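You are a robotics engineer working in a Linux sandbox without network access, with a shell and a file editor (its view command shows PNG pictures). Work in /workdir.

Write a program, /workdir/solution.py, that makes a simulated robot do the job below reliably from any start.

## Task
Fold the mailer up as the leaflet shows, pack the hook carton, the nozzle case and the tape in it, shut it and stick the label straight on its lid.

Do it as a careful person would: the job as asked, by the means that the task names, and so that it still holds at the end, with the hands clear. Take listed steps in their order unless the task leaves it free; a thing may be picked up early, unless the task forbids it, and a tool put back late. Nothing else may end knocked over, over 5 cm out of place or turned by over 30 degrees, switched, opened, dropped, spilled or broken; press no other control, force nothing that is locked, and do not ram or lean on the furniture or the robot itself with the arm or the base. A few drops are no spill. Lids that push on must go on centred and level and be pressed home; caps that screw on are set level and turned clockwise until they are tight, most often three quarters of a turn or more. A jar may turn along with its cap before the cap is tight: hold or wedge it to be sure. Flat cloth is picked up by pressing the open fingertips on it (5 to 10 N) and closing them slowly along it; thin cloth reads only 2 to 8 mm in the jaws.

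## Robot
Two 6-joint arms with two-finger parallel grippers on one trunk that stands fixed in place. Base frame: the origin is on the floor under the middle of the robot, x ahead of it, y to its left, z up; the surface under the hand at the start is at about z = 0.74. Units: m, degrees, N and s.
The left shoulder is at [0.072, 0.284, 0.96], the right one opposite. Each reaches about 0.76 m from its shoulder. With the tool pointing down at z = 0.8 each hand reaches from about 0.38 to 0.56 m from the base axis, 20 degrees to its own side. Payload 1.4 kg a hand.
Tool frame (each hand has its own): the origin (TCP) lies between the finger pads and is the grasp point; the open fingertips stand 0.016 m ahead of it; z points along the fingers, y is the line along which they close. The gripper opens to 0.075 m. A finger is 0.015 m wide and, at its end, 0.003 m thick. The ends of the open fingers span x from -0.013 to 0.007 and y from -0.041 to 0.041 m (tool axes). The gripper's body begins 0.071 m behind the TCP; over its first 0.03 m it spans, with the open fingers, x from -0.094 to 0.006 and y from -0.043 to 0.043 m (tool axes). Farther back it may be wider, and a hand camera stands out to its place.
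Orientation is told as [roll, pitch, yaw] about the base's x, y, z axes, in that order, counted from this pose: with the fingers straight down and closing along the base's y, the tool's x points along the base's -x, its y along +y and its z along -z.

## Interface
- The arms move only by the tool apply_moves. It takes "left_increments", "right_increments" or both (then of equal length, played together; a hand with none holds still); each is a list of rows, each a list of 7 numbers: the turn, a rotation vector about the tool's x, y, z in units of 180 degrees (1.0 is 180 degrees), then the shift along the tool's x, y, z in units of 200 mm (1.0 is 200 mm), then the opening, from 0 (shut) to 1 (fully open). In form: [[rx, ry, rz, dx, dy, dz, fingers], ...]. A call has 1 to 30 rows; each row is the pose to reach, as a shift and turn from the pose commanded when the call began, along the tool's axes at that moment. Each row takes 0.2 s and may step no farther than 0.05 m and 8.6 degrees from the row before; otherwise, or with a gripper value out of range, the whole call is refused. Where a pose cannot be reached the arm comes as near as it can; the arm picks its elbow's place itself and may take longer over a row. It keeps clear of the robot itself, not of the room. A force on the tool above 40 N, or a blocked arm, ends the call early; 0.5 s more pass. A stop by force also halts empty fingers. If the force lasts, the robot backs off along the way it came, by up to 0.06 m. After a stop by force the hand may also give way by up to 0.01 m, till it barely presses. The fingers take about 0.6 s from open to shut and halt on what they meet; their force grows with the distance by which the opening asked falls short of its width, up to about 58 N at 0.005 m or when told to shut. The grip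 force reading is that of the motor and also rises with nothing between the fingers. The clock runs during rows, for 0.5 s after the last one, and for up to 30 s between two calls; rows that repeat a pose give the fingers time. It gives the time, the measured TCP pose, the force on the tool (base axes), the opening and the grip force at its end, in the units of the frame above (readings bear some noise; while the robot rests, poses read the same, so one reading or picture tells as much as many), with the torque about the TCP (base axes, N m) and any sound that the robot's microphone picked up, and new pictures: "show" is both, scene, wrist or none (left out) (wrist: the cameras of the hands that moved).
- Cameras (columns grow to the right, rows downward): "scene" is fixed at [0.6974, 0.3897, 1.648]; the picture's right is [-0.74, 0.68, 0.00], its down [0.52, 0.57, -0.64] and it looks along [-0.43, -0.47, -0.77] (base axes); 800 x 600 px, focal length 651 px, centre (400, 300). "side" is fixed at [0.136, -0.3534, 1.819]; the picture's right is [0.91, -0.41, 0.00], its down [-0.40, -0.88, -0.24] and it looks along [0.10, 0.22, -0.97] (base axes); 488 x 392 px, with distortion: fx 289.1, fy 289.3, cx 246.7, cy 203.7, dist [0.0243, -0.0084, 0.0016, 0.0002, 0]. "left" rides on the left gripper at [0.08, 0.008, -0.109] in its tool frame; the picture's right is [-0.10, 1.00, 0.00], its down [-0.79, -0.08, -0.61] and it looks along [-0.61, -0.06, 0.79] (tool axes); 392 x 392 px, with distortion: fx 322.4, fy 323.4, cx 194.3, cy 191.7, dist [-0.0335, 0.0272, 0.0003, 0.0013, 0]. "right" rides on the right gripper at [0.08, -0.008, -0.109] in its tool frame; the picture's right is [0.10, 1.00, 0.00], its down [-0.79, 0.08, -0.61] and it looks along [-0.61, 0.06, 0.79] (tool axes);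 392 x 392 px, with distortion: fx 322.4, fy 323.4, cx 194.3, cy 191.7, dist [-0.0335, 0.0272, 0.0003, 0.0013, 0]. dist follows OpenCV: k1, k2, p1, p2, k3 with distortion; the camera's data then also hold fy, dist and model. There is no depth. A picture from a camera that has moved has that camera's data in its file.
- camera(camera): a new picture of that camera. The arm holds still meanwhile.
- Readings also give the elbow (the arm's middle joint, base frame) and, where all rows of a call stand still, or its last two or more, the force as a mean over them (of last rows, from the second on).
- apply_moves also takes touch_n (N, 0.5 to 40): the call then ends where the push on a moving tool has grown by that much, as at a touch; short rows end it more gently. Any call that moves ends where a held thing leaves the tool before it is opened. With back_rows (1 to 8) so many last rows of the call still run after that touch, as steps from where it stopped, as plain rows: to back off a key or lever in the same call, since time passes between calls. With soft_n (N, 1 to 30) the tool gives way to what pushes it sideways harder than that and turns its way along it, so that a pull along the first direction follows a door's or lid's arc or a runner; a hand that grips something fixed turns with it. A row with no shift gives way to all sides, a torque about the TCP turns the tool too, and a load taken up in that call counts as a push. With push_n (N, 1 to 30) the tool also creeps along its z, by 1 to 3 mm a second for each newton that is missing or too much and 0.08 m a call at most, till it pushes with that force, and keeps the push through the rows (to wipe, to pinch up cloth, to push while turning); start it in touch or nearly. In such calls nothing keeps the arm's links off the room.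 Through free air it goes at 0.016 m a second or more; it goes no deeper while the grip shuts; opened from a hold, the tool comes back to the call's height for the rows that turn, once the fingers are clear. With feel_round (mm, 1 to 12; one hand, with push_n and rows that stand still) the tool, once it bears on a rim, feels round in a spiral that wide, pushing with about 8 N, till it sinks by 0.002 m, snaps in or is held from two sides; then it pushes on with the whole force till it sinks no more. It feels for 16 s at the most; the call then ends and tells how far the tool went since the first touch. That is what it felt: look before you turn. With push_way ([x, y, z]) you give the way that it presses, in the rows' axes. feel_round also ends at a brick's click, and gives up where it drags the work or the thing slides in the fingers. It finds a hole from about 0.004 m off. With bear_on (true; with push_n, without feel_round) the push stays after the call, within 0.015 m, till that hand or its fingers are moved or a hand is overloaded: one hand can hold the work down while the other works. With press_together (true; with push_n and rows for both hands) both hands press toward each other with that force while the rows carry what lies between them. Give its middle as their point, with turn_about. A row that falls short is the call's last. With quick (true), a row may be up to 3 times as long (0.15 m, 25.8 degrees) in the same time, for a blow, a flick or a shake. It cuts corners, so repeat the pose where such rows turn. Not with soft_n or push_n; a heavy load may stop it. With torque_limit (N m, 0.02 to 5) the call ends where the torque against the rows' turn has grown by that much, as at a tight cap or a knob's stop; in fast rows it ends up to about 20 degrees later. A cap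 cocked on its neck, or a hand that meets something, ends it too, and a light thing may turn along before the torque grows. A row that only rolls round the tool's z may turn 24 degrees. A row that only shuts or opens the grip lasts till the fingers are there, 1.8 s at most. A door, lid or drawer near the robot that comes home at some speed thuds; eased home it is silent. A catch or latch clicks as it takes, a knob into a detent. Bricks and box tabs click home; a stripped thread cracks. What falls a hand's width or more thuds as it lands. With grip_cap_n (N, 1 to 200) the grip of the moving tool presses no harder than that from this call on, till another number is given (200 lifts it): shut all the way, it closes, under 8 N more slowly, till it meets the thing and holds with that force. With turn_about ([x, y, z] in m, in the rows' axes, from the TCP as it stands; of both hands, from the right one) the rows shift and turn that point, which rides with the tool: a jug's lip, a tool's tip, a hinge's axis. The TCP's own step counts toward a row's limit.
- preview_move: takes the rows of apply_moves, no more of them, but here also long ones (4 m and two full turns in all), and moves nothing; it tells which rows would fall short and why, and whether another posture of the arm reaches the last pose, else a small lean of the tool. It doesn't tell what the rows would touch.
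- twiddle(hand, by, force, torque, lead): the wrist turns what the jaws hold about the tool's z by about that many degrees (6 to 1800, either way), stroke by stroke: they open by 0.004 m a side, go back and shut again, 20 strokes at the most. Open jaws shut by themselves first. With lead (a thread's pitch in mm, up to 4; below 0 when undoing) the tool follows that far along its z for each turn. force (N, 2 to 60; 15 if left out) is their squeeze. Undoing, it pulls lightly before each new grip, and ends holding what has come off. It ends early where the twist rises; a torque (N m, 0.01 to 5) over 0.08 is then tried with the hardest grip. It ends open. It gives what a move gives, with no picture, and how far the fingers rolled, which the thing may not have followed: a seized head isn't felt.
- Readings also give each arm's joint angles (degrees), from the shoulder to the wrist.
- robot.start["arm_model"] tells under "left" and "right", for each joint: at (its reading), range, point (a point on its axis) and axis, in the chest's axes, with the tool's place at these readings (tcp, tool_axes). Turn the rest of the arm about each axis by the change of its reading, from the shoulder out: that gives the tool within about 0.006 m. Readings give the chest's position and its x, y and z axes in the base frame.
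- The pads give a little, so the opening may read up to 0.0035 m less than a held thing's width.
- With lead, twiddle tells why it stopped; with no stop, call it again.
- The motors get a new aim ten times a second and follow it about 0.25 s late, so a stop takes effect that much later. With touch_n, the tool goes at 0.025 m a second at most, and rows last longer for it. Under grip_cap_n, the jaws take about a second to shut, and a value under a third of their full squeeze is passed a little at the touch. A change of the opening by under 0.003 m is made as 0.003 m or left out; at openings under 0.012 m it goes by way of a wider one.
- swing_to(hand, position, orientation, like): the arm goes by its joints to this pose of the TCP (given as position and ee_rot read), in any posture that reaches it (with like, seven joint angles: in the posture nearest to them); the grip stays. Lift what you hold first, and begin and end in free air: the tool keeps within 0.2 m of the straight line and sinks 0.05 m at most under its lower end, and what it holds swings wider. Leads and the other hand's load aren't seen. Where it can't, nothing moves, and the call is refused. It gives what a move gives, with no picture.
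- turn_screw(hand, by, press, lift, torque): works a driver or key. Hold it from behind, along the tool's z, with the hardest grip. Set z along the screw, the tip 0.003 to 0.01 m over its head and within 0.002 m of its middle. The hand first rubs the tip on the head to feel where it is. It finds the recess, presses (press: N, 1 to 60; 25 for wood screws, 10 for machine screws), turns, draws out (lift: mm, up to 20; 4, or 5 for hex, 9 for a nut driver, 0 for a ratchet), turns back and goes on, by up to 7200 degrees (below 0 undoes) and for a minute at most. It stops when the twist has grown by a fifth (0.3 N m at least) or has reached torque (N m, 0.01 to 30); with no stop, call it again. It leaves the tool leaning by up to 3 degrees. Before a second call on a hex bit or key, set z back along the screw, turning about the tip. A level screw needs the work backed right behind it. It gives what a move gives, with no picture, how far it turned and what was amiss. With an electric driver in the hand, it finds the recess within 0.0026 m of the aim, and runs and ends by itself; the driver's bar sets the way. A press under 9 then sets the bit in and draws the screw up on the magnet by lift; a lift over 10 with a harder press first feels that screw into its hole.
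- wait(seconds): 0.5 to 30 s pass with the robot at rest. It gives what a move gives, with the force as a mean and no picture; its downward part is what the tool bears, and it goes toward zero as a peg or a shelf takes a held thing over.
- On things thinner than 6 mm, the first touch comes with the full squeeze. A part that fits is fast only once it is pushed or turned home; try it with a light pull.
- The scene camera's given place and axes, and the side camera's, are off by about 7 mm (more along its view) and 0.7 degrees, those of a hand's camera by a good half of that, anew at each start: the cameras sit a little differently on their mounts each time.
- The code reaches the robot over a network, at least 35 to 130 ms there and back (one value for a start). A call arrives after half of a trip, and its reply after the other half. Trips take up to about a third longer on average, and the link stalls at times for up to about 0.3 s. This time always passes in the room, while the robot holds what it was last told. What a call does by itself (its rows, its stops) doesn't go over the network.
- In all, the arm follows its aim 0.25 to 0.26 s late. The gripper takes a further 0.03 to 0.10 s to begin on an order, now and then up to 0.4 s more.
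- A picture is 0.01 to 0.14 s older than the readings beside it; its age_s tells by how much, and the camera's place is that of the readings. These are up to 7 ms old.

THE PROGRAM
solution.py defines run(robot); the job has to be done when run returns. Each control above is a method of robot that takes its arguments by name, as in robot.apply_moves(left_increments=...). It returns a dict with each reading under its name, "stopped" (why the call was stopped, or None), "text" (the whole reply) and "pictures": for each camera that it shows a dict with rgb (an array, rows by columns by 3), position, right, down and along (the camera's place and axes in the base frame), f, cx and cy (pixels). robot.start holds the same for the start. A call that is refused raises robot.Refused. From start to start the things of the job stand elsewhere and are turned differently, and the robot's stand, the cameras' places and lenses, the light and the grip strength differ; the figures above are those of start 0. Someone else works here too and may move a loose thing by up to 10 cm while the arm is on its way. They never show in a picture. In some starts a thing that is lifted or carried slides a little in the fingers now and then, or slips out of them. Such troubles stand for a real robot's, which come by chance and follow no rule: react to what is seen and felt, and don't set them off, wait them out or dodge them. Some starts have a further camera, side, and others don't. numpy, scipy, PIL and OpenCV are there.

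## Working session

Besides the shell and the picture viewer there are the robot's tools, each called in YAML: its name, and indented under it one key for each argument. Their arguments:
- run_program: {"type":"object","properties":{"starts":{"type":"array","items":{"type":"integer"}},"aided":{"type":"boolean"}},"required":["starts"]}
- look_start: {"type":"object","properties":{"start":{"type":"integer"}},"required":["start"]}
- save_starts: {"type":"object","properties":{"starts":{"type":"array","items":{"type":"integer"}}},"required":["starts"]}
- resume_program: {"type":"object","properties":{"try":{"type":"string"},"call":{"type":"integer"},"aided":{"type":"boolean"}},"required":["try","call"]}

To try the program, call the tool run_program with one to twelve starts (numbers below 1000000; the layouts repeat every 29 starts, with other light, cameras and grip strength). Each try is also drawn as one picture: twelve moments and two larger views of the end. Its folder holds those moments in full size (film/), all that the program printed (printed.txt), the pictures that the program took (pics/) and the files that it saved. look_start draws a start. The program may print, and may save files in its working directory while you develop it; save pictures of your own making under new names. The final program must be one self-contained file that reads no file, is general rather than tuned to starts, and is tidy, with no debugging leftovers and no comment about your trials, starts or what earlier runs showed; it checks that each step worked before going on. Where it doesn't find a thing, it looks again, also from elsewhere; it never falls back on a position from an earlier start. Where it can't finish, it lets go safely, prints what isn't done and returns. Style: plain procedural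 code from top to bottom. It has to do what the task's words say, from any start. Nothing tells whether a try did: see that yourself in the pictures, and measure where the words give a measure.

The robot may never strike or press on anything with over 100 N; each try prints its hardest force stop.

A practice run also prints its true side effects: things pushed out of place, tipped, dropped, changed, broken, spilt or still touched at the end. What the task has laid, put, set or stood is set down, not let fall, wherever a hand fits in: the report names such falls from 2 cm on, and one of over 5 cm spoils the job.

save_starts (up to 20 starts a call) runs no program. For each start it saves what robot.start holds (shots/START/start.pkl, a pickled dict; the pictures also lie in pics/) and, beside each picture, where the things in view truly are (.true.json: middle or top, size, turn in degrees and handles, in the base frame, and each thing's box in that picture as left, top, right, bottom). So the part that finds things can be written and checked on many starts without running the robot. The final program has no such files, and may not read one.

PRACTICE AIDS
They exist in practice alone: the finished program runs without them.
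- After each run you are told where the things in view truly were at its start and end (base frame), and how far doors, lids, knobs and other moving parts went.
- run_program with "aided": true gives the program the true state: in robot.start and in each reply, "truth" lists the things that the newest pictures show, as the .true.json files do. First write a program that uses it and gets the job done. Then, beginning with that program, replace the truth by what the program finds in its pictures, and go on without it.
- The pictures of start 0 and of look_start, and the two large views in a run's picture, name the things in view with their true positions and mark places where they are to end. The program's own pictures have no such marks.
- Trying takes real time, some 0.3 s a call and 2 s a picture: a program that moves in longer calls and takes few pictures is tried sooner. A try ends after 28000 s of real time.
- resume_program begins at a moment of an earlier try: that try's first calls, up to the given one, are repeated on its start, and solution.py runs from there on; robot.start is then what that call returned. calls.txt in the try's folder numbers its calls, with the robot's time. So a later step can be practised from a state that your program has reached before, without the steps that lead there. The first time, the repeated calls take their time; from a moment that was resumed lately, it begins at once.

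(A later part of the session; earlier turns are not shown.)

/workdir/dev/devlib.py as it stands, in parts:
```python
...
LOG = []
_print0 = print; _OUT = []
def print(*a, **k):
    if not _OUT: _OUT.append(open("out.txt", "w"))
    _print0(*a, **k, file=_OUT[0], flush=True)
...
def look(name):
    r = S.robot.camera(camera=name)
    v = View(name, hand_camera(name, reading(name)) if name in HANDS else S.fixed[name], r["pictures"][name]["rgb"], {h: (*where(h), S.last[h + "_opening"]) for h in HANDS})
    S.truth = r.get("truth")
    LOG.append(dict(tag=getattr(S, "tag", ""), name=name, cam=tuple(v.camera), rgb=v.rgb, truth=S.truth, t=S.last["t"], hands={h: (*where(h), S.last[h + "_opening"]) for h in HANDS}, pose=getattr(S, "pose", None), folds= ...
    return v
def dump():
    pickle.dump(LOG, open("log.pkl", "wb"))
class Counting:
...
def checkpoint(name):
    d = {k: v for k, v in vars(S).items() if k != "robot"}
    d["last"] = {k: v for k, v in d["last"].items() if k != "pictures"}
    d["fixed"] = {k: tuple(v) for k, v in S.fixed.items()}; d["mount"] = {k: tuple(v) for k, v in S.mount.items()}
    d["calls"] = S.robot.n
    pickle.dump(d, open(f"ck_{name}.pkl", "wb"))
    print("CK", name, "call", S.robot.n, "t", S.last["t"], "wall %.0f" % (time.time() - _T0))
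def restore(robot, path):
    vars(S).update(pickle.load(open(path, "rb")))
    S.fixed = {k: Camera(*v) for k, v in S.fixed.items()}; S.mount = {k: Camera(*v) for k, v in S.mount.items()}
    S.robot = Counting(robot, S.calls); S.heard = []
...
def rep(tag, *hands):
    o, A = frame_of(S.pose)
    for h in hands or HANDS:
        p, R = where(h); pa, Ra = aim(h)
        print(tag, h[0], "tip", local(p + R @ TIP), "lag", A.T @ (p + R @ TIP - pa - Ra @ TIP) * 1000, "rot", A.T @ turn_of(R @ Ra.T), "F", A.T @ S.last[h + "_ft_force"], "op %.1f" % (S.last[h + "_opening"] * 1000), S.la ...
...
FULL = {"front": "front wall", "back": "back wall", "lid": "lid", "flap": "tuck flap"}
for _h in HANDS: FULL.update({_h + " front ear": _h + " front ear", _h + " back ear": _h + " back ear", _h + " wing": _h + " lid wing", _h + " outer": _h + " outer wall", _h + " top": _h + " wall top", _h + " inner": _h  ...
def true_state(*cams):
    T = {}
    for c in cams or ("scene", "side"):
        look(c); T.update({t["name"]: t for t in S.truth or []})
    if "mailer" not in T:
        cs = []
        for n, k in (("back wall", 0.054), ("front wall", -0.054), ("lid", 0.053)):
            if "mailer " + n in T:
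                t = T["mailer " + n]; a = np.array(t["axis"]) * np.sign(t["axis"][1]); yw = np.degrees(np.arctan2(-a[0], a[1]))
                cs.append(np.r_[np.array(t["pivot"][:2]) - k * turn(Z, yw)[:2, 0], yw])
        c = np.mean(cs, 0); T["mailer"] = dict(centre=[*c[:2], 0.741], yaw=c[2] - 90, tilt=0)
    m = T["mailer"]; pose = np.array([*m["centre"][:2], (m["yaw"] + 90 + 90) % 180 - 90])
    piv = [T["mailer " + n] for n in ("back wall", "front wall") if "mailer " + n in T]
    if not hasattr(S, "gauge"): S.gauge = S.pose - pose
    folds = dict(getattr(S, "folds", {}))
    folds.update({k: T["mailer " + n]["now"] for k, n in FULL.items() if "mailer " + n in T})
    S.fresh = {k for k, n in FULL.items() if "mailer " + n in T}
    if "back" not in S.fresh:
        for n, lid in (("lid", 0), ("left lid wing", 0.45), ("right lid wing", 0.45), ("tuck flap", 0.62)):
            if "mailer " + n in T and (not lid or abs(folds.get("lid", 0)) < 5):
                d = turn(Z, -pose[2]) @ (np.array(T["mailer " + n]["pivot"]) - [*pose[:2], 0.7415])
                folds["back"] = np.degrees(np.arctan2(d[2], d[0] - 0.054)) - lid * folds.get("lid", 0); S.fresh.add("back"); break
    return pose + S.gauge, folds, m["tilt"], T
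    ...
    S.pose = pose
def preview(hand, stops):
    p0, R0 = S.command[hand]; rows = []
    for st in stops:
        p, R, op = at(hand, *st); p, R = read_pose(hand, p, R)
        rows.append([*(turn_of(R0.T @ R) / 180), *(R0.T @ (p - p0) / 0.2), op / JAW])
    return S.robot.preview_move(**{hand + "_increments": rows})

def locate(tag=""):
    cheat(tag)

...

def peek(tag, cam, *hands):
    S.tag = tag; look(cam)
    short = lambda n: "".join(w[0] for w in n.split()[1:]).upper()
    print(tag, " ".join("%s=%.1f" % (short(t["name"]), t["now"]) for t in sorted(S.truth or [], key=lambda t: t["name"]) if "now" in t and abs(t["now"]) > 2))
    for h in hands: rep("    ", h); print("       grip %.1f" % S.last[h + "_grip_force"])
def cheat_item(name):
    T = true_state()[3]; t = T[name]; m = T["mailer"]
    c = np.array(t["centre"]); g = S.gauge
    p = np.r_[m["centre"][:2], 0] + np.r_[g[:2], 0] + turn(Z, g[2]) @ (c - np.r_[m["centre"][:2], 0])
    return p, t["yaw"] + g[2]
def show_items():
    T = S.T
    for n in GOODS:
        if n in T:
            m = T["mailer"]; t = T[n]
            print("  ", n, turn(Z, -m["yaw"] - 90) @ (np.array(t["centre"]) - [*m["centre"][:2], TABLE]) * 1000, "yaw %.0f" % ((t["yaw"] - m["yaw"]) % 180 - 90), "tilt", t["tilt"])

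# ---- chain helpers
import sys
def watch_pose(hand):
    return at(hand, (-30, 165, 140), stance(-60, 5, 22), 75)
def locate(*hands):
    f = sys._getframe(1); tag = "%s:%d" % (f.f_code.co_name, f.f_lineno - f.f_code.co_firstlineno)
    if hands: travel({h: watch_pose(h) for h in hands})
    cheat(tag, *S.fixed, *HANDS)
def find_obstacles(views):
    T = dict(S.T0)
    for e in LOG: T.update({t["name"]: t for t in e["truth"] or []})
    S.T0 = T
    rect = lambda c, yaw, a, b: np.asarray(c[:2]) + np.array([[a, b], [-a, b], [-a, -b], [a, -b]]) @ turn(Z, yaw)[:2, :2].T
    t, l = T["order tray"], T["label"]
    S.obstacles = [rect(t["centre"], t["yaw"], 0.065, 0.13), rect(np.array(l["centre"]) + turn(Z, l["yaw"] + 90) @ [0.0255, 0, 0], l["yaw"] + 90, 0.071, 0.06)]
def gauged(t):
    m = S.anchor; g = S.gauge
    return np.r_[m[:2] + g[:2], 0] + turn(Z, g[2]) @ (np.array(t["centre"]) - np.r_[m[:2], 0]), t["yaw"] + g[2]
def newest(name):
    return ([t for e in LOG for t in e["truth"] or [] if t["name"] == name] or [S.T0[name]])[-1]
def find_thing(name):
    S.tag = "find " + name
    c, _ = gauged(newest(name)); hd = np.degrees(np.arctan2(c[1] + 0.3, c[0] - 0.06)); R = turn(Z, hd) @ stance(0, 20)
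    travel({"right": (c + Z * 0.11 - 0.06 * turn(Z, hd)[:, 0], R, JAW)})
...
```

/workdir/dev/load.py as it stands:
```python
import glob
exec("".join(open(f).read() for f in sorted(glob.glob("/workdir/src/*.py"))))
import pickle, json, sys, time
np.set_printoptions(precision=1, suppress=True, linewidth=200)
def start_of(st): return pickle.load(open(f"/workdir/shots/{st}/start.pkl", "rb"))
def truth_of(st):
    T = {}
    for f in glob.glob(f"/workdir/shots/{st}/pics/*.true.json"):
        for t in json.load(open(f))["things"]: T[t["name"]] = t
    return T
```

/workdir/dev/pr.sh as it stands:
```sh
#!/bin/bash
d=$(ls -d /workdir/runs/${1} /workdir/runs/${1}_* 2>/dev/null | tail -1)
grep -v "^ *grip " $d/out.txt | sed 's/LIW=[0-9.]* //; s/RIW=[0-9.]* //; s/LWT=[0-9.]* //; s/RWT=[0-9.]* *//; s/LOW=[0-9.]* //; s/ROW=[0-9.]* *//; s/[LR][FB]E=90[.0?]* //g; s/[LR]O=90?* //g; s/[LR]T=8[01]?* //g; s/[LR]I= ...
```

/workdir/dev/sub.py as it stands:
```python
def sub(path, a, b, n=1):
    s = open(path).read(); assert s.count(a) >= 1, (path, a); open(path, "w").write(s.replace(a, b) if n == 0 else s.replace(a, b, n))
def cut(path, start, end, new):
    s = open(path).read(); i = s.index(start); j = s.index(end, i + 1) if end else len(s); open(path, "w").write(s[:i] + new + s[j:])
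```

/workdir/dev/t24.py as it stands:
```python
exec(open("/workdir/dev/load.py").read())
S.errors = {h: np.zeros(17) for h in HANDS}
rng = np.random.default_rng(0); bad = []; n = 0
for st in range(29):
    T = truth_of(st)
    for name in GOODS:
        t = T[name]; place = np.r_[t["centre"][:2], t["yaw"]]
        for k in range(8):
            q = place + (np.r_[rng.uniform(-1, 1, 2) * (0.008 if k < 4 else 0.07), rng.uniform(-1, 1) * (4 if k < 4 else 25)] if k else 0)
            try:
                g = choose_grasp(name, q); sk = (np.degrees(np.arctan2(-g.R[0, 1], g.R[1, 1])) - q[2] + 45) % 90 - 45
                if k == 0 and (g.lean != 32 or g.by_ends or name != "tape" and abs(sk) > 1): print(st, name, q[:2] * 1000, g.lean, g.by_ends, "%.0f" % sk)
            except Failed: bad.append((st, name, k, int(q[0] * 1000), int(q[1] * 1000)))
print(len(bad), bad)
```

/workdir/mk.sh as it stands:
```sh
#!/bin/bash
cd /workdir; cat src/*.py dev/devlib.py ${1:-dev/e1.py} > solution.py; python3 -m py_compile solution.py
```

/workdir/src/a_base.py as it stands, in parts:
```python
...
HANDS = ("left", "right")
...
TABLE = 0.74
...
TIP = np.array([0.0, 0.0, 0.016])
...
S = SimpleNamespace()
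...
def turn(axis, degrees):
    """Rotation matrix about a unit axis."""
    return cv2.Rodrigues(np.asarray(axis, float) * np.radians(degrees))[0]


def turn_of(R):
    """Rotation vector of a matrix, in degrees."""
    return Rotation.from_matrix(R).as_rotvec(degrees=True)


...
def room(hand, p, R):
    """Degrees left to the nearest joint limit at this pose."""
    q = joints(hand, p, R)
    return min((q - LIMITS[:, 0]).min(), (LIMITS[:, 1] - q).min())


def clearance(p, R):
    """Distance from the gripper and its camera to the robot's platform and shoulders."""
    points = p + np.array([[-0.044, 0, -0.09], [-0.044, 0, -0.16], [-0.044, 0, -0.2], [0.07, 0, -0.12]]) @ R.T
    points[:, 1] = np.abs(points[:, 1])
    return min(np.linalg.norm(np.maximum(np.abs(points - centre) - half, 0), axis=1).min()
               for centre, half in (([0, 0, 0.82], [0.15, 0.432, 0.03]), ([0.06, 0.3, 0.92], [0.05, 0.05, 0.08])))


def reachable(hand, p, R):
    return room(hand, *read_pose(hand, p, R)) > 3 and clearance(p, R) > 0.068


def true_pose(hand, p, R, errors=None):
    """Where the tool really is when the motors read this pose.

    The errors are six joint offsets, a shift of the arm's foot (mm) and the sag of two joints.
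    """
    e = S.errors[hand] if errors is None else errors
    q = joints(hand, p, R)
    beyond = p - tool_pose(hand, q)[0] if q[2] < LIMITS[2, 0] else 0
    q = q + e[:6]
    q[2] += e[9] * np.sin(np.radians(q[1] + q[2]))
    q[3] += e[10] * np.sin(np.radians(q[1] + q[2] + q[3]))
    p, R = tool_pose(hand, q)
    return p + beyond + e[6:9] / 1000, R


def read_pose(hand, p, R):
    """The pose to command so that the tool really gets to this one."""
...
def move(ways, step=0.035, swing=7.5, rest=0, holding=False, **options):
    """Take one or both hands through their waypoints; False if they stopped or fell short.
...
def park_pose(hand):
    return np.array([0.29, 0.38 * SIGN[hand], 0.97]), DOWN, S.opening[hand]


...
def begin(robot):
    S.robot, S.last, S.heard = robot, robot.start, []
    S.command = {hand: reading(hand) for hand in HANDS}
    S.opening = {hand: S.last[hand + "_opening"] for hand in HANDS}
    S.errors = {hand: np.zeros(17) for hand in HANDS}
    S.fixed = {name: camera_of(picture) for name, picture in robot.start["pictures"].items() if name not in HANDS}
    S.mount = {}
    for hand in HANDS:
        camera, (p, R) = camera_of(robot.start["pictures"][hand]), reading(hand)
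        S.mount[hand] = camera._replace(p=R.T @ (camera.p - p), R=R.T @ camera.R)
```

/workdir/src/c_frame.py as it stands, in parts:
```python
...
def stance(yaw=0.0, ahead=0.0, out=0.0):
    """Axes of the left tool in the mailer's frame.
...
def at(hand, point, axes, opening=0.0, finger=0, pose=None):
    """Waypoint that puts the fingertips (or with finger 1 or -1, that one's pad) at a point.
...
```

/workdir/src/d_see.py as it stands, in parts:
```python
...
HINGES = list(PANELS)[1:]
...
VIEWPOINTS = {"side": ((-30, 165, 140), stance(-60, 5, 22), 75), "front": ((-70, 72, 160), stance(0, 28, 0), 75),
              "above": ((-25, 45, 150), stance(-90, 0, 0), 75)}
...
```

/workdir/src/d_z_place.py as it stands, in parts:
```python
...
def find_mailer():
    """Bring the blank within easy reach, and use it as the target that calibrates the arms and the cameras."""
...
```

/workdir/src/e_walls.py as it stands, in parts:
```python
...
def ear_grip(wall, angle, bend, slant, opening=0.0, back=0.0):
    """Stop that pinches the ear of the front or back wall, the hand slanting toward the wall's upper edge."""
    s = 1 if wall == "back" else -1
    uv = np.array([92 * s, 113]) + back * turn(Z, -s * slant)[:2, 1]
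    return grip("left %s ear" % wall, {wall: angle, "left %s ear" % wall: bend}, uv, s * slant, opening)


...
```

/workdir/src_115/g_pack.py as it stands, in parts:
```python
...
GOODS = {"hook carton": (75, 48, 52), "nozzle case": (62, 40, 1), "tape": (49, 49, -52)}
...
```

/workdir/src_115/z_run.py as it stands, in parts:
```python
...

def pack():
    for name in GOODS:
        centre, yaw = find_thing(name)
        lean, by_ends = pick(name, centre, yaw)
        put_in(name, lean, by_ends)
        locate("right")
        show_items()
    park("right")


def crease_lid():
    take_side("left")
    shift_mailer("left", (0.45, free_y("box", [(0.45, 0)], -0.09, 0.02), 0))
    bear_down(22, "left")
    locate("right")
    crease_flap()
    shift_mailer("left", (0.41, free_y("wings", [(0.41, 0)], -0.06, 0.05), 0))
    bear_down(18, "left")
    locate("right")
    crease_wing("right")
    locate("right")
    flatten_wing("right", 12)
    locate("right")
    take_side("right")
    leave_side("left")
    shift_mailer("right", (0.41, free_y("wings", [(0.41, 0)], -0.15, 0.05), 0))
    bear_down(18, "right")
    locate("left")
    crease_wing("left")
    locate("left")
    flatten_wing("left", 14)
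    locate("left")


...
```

```bash
cd /workdir && python3 - <<'EOF'
exec(open("/workdir/dev/sub.py").read())
cut("dev/devlib.py", "def true_state(", "def preview(", "")
cut("dev/devlib.py", "def locate(tag", None, '''def peek(tag, cam, *hands):
    S.tag = tag; look(cam)
    short = lambda n: "".join(w[0] for w in n.split()[1:]).upper()
    print(tag, " ".join("%s=%.1f" % (short(t["name"]), t["now"]) for t in sorted(S.truth or [], key=lambda t: t["name"]) if "now" in t and abs(t["now"]) > 2))
    for h in hands: rep("    ", h)
import sys
SH = {k: "".join(w[0] for w in k.split()).upper() if " " in k else k for k in FULL}
def recent(n=4): return {t["name"]: t for e in LOG[-n:] for t in e["truth"] or []}
def truth_pose(T):
    A, B, yaws = [], [], []
    for k, uv in (("front", (-54, 0)), ("back", (54, 0)), ("left outer", (0, 93.3)), ("right outer", (0, -93.3))):
        if "mailer " + FULL[k] in T: A.append(uv); B.append(np.array(T["mailer " + FULL[k]]["pivot"][:2]) * 1000)
    if "mailer" in T: A.append((0, 0)); B.append(np.array(T["mailer"]["centre"][:2]) * 1000); yaws.append((T["mailer"]["yaw"] + 180) % 180 - 90)
    for k in ("front", "back", "lid", "flap"):
        if "mailer " + FULL[k] in T: a = np.array(T["mailer " + FULL[k]]["axis"]); a = a * np.sign(a[1]); yaws.append(np.degrees(np.arctan2(-a[0], a[1])))
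    if not A and "mailer lid" in T and getattr(S, "folds", {}).get("back", 0) > 87: A.append((54, 0)); B.append(np.array(T["mailer lid"]["pivot"][:2]) * 1000)
    if not A or not yaws: return None
    yaw = np.mean(yaws); return np.r_[(np.array(B) - np.array(A) @ turn(Z, yaw)[:2, :2].T).mean(0) / 1000, yaw]
def gauged(p, yaw):
    m, g = S.anchor, S.gauge
    return np.r_[m[:2] + g[:2] + turn(Z, g[2])[:2, :2] @ (np.array(p[:2]) - m[:2]), yaw + g[2]]
_locate0 = locate
def locate(*hands, **kw):
    f = sys._getframe(1); S.tag = "%s:%d" % (f.f_code.co_name, f.f_lineno - f.f_code.co_firstlineno)
    before, old = S.pose, dict(S.folds)
    try: return _locate0(*hands, **kw)
    finally:
        n = len(S.fixed) + 2; T = recent(n); tp = truth_pose(T)
        for e in LOG[-n:]: e["worked"] = dict(kw.get("worked", ())); e["fit"] = S.state; e["locked"] = set(S.locked)
        err = "" if tp is None or not hasattr(S, "gauge") else (S.pose - gauged(tp, tp[2])) * [1000, 1000, 1]
        tr = {k: T["mailer " + n]["now"] for k, n in FULL.items() if "mailer " + n in T}
        show = [k for k in HINGES if k in kw.get("worked", ()) or abs(S.folds[k] - old[k]) > 3 or k in tr and abs(tr[k] - S.folds[k]) > 4]
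        d = turn(Z, -before[2])[:2, :2] @ (S.pose - before)[:2] * 1000
        print(S.tag, "c%d t%.0f" % (S.robot.n, S.last["t"]), "(%.0f %.0f %.0f)" % (*S.pose[:2] * 1000, S.pose[2]), "moved %.0f %.0f %.0f" % (*d, S.pose[2] - before[2]), "err", err, "tilt %.1f" % np.hypot(*S.state[3:5]), "sh %.2f" % S.share,
              " ".join("%s=%.0f%s" % (SH[k], S.folds[k], "/%.0f" % tr[k] if k in tr else "") for k in show))
def judge(name, place):
    t = recent(1).get(name)
    if t: e = place - gauged(t["centre"], t["yaw"] + (90 if name == "label" else 0)); print("  spot error", e[:2] * 1000, "%.0f" % ((e[2] + 90) % 180 - 90))
def show_items():
    T = recent(); m = truth_pose(T); line = ""
    for n in GOODS:
        if n in T and m is not None:
            t = T[n]; q = turn(Z, -m[2]) @ (np.array(t["centre"]) - [*m[:2], TABLE]) * 1000
            if abs(q[1]) < 120: line += " %s %.0f %.0f %.0f y%.0f t%.0f" % (n[:4], *q, (t["yaw"] - m[2] + 90) % 180 - 90, t["tilt"])
    print("  items", line)
def lab(tag, *cams):
    S.tag = tag
    for c in cams: look(c)
    T = recent(len(cams) or 1); t = T.get("label"); f = T.get("mailer lid")
    if t and f and np.hypot(*(np.array(t["centre"]) - f["pivot"])[:2]) < 0.12:
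        a = np.array(f["axis"]) * np.sign(f["axis"][1]); yw = np.degrees(np.arctan2(-a[0], a[1]))
        d = turn(Z, -yw) @ (np.array(t["centre"]) - f["pivot"]) * 1000 + [54, 0, 0]
        print(tag, "TRUE label", d, "yaw %.0f" % (t["yaw"] + 90 - yw), "tilt", t["tilt"], "z", (np.array(t["foot_top_z"]) - TABLE) * 1000, "lid", f["now"])
    else: print(tag, t and (t["centre"], t["yaw"], t["tilt"], t["foot_top_z"]))
def first(robot):
    begin(Counting(robot)); find_mailer(); S.tag = "start"
    tp = truth_pose(recent(len(S.fixed)))
    if tp is not None: S.anchor, S.gauge = tp, S.pose - tp; print("gauge", S.gauge * [1000, 1000, 1], "pose", S.pose * [1000, 1000, 1])
def chain(robot, begin_at=0, stop_at=99, ck=None):
    try:
        if ck: restore(robot, ck)
        else: first(robot); checkpoint("0")
        for i, stage in list(enumerate(STAGES))[begin_at:stop_at]:
            stage(); checkpoint(str(i + 1)); _print0(i + 1, S.robot.n, end="; ")
    except Failed as e: print("FAILED", e); _print0("FAILED", e)
    finally: dump()
STAGES = [raise_walls, prepare_sides, lock_sides, pack, crease_lid, close, label]
''')
sub("src/a_base.py", "    S.mount = {}\n", "    S.folds, S.locked, S.mount = dict.fromkeys(HINGES, 0.0), set(), {}\n")
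cut("src/z_run.py", "def pack():", "def crease_lid", "")
EOF
cat > dev/e5.py <<'EOF'
def run(robot):
    begin(Counting(robot)); D = []
    move({h: [park_pose(h)] for h in HANDS})
    p0, R0 = S.command["right"]
    for x, y, yaw in ((0.3, -0.362, -14), (0.274, -0.362, -14), (0.25, -0.362, -14), (0.274, -0.3, 0), (0.274, -0.362, 20), (0.274, -0.362, -45), (0.25, -0.48, 0), (0.22, -0.42, -30)):
        for lean in (12, 24, 32):
            for back, up in ((0, 0), (0.05, 0.06), (0, 0.1)):
                R = turn(Z, yaw) @ stance(0, lean); p = np.r_[x, y, 0.75 + up] - R @ TIP - back * R[:, 2]
                r = S.robot.preview_move(right_increments=[[*(turn_of(R0.T @ R) / 180), *(R0.T @ (p - p0) / 0.2), 1]])
                D.append((p, R, r["text"] if isinstance(r, dict) else r))
    pickle.dump(D, open("prev.pkl", "wb"))
EOF
./mk.sh dev/e5.py
```

```text
(no output)
```

run_program:
  starts: [12]
  aided: true

```text
start 12: the program ran to its end; ended at 11 s after 73 calls; force stops 0; side effects: none; picture: runs/117_start12/film.png
truly, at the start (base frame, m): mailer middle [0.263, -0.085, 0.741], turned -113.0 degrees; hook carton middle [0.274, -0.362, 0.752], turned -14.0 degrees; mailer inside top [0.267, -0.086, 0.743], turned -113.0 degrees; nozzle case middle [0.249, -0.438, 0.752], turned -24.0 degrees; tape middle [0.223, -0.513, 0.752], turned 162.0 degrees; label middle [0.334, 0.3, 0.815], turned -65.0 degrees; mailer left outer wall middle [0.313, 0.031, 0.741], turned to -0.0 degrees (shut 90.0, open 0.0); mailer front wall middle [0.184, -0.05, 0.741], turned to 0.0 degrees (shut 90.0, open 0.0); mailer left front ear middle [0.23, 0.054, 0.741], turned to -0.0 degrees (shut 90.0, open 0.0); mailer back wall middle [0.343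, -0.119, 0.741], turned to -0.0 degrees (shut 90.0, open 0.0); mailer left wall top middle [0.328, 0.064, 0.741], turned to 0.0 degrees (shut 90.0, open 0.0); mailer left back ear middle [0.386, -0.014, 0.741], turned to 0.0 degrees (shut 90.0, open 0.0); mailer left inner wall middle [0.342, 0.096, 0.741], turned to 0.0 degrees (shut 90.0, open 0.0); mailer right outer wall middle [0.213, -0.2, 0.741], turned to -0.0 degrees (shut 90.0, open 0.0); mailer right front ear middle [0.14, -0.155, 0.741], turned to -0.0 degrees (shut 90.0, open 0.0); mailer right back ear middle [0.296, -0.223, 0.741], turned to 0.0 degrees (shut 90.0, open 0.0)
truly, at the end (base frame, m): mailer middle [0.263, -0.085, 0.741], turned -113.0 degrees; hook carton middle [0.274, -0.362, 0.752], turned -14.0 degrees; mailer inside top [0.267, -0.086, 0.743], turned -113.0 degrees; nozzle case middle [0.249, -0.438, 0.752], turned -24.0 degrees; tape middle [0.223, -0.513, 0.752], turned 162.0 degrees; label middle [0.334, 0.3, 0.815], turned -65.0 degrees; label feeder middle [0.368, 0.316, 0.777], turned -65.0 degrees; order tray middle [0.249, -0.438, 0.746], turned -18.0 degrees; mailer right inner wall middle [0.185, -0.265, 0.741], turned to 0.0 degrees (shut 90.0, open 0.0); mailer right back ear middle [0.296, -0.223, 0.741], turned to 0.0 degrees (shut 90.0, open 0.0); mailer right lid wing middle [0.378, -0.25, 0.741], turned to 0.0 degrees (shut 90.0, open 0.0); mailer right wall top middle [0.199, -0.233, 0.741], turned to 0.0 degrees (shut 90.0, open 0.0); mailer right outer wall middle [0.213, -0.2, 0.741], turned to -0.0 degrees (shut 90.0, open 0.0); mailer lid middle [0.42, -0.153, 0.741], turned to -0.0 degrees (shut 90.0, open 0.0); mailer back wall middle [0.343, -0.119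, 0.741], turned to -0.0 degrees (shut 90.0, open 0.0); mailer right front ear middle [0.14, -0.155, 0.741], turned to -0.0 degrees (shut 90.0, open 0.0)
truly, parts that move: mailer left outer wall turns from 90 (shut) to 0 (open) degrees: -0 at the start, -0 to -0 on the way, -0 at the end; mailer front wall turns from 90 (shut) to 0 (open) degrees: 0 at the start, 0 to 0 on the way, 0 at the end; mailer left front ear turns from 90 (shut) to 0 (open) degrees: -0 at the start, -0 to -0 on the way, -0 at the end; mailer back wall turns from 90 (shut) to 0 (open) degrees: -0 at the start, -0 to -0 on the way, -0 at the end; mailer left wall top turns from 90 (shut) to 0 (open) degrees: 0 at the start, 0 to 0 on the way, 0 at the end; mailer left back ear turns from 90 (shut) to 0 (open) degrees: 0 at the start, 0 to 0 on the way, 0 at the end; mailer left inner wall turns from 90 (shut) to 0 (open) degrees: 0 at the start, 0 to 0 on the way, 0 at the end; mailer right outer wall turns from 90 (shut) to 0 (open) degrees: -0 at the start, -0 to -0 on the way, -0 at the end
```

```bash
cd /workdir && cat > dev/t25.py <<'EOF'
exec(open("/workdir/dev/load.py").read())
D = pickle.load(open(sorted(glob.glob("runs/*/prev.pkl"))[-1], "rb"))
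print(set(re.sub(r"[-\d.]+", "N", t)[:230] for _, _, t in D))
rows = sorted((round(clearance(p, R) * 1000), round(room("right", p, R)), "body" in t, "joint" in t, np.round(p * 1000).astype(int).tolist()) for p, R, t in D)
print(" ".join("%d/%d%s%s" % (c, r, "B" * b, "J" * j) for c, r, b, j, p in rows))
EOF
python3 dev/t25.py
```

```text
{"right hand would fall short: row N (row N: the arm would meet the robot's body; short by N m and N degrees; no clear posture reaches the last pose from here; it does with the tool turned by [N, N, N] degrees about the base axes)", 'every row is in reach'}
0/1B 0/1B 0/3B 0/5B 0/9B 0/9B 0/11B 0/14B 0/14B 0/21B 4/16B 5/12B 5/21B 6/15B 8/14B 11/16B 12/16B 12/17B 12/23B 18/21B 19/21B 22/11B 24/23B 24/23B 24/33 29/24B 31/9B 33/18B 33/24B 34/19B 34/33 35/26B 36/19 36/33B 37/19 38/27B 40/16B 45/25B 46/33 48/22 48/26 48/27 52/20 52/36 55/28 57/35 59/27 59/32 60/37 62/23 65/27 67/36 68/22 68/28 70/24 70/38 71/22 74/29 74/31 80/28 80/38 86/38 86/42 88/38 92/33 94/31 96/38 96/43 107/38 112/37 128/46 134/45
```

```bash
cd /workdir && python3 - <<'EOF'
exec(open("/workdir/dev/sub.py").read())
cut("src/a_base.py", "def clearance", "def true_pose", '''def reachable(hand, p, R):
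    """Whether the joints allow this pose, with the gripper and its camera clear of the robot's platform and shoulders."""
    points = p + np.array([[-0.044, 0, -0.09], [-0.044, 0, -0.16], [-0.044, 0, -0.2], [0.07, 0, -0.12]]) @ R.T
    points[:, 1] = np.abs(points[:, 1])
    return room(hand, *read_pose(hand, p, R)) > 3 and all(
        np.linalg.norm(np.maximum(np.abs(points - centre) - half, 0), axis=1).min() > gap for centre, half, gap in (
            ([0, 0, 0.82], [0.15, 0.432, 0.03], 0.068), ([0.06, 0.3, 0.92], [0.05, 0.05, 0.08], 0.053)))


''')
EOF
python3 dev/t24.py
cat > dev/t26.py <<'EOF'
exec(open("/workdir/dev/load.py").read())
S.errors = {h: np.zeros(17) for h in HANDS}
ys = np.arange(-0.12, 0.1, 0.03)
def rm(pose, stop):
    S.pose = np.array(pose, float); return room("right", *at("right", *stop)[:2])
print(ys * 1000)
for x in (0.42, 0.435):
  for yaw in (0, 5, 10, 14, 18):
    print(x, yaw, " ".join("%3.0f/%3.0f" % (min(rm((x, y, yaw), ear_grip("back", 86, 10, 40, 25, b)) for b in (0, 55)), min(rm((x, y, yaw), s) for s in (((-78, 150, 0), stance(0, 3, 8), 55, 1), ear_grip("front", 0, 45, 45), ear_grip("front", 30, 45, 45)))) for y in ys))
for h in HANDS:
  for k in VIEWPOINTS:
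    out = []
    for y in np.arange(-0.15, 0.13, 0.045):
        S.pose = np.array([0.41, y, 0]); p, R, _ = at(h, *VIEWPOINTS[k]); out.append("%3.0f%s" % (room(h, p, R), "" if reachable(h, p, R) else "!"))
    print(h, k, *out)
EOF
python3 dev/t26.py
```

```text
7 nozzle case [ 597. -380.] 32 True 0
10 nozzle case [ 616. -463.] 32 True -0
10 tape [ 688. -497.] 40 False 8
12 nozzle case [ 249. -438.] 32 True 0
25 nozzle case [ 334. -398.] 32 True 0
28 hook carton [ 574. -285.] 32 False 12
11 [(0, 'hook carton', 6, 289, -496), (10, 'nozzle case', 4, 681, -523), (10, 'tape', 6, 738, -442), (12, 'hook carton', 0, 274, -362), (12, 'hook carton', 1, 273, -364), (12, 'hook carton', 2, 279, -364), (12, 'hook carton', 3, 281, -355), (12, 'hook carton', 6, 287, -382), (12, 'hook carton', 7, 286, -403), (12, 'nozzle case', 6, 190, -415), (21, 'hook carton', 7, 245, -436)]
[-120.  -90.  -60.  -30.    0.   30.   60.   90.]
0.42 0  25/  5  32/ -1  38/ -6  39/ -7  40/ -4  41/  0  43/  5  44/ 11
0.42 5  19/ 11  25/  9  32/  6  38/  3  39/  2  40/  4  41/  7  42/ 12
0.42 10  14/ 17  20/ 14  25/ 13  31/ 13  37/ 11  39/ 10  40/ 12  40/ 14
0.42 14   9/ 23  14/ 20  20/ 18  25/ 17  30/ 17  34/ 17  38/ 17  40/ 18
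0.42 18  -0/ 29   6/ 25  11/ 23  16/ 21  21/ 21  25/ 22  28/ 22  31/ 23
0.435 0  26/  8  32/  4  38/ -0  39/ -1  40/  1  41/  4  42/  9  44/ 14
0.435 5  20/ 14  26/ 12  32/ 11  38/  8  39/  7  40/  8  41/ 11  42/ 14
0.435 10  13/ 20  19/ 18  25/ 16  30/ 16  35/ 15  39/ 14  40/ 15  40/ 17
0.435 14   4/ 26  10/ 23  16/ 21  21/ 20  26/ 21  31/ 20  34/ 20  37/ 21
0.435 18  -7/ 32   0/ 29   6/ 26  11/ 25  16/ 25  20/ 26  23/ 26  22/ 26
left side  43  44  43  42  40  37  34
left front  32  39  44  48  51  51  46
left above -11! -11!   5  13  19  22  25
right side  31  35  38  41  43  44  43
right front  44  48  52  50  47  42  37
right above  26  24  21  17  11  -1! -11!
```

```bash
cd /workdir && cat > dev/t25.py <<'EOF'
exec(open("/workdir/dev/load.py").read())
D = pickle.load(open(sorted(glob.glob("runs/*/prev.pkl"))[-1], "rb"))
rows = []
for p, R, t in D:
    pts = p + np.array([[-0.044, 0, -0.09], [-0.044, 0, -0.16], [-0.044, 0, -0.2], [0.07, 0, -0.12]]) @ R.T; pts[:, 1] = np.abs(pts[:, 1])
    d = [np.linalg.norm(np.maximum(np.abs(pts - c) - h, 0), axis=1) * 1000 for c, h in (([0, 0, 0.82], [0.15, 0.432, 0.03]), ([0.06, 0.3, 0.92], [0.05, 0.05, 0.08]))]
    rows.append((int(d[0][3]), int(d[1][3]), int(min(d[0][:3].min(), d[1][:3].min())), "B" * ("body" in t)))
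print("  ".join("%d,%d,%d%s" % r for r in sorted(rows) if 15 < min(r[:2]) < 70))
EOF
python3 dev/t25.py; dev/pr.sh 115_start17 | grep -B3 -A6 "ROOM" | head -30
```

```text
18,33,89B  19,46,121B  22,63,115B  31,72,109B  32,67,145B  34,74,143B  35,70,144B  37,85,144B  39,79,122B  47,130,95  47,131,109  51,137,130  58,95,139  59,96,170  78,32,103B  78,36,105  78,69,114  80,36,107  80,67,98  81,52,108  81,62,128  95,24,113B  95,44,133B  96,48,134  101,24,117B  101,28,118B  101,68,124  102,54,142  104,65,131  118,33,140  118,46,150  121,67,173  127,23,132  127,36,142B  128,56,165  128,60,165
take_ear:5 t92 moved [0. 0.] 0 tilt 0 
lift: floor -2.4 held 13.9
raise_back_wall:6 t128 moved [4.2 5.8] -0 tilt 0 back=24 RBE=28
ROOM right [-11]
STOP out of reach
SHORT out of reach ['right hand out of reach, approached as far as the arm can: row 10 (row 10: joint 4 at its end (1 is at the shoulder); s
raise_back_wall:19 t154 moved [17.2 21.9] -7 tilt 0 back=75 RBE=3 RW=-15
take_ear:5 t161 moved [0. 0.] 0 tilt 0 back=76 RBE=3? RW=-15
lift: floor -1.8 held 13.9
raise_front_wall:6 t197 moved [-8.5 15.5] 7 tilt 7 front=84 back=65 RFE=8 RBE=3 RW=-15?
```

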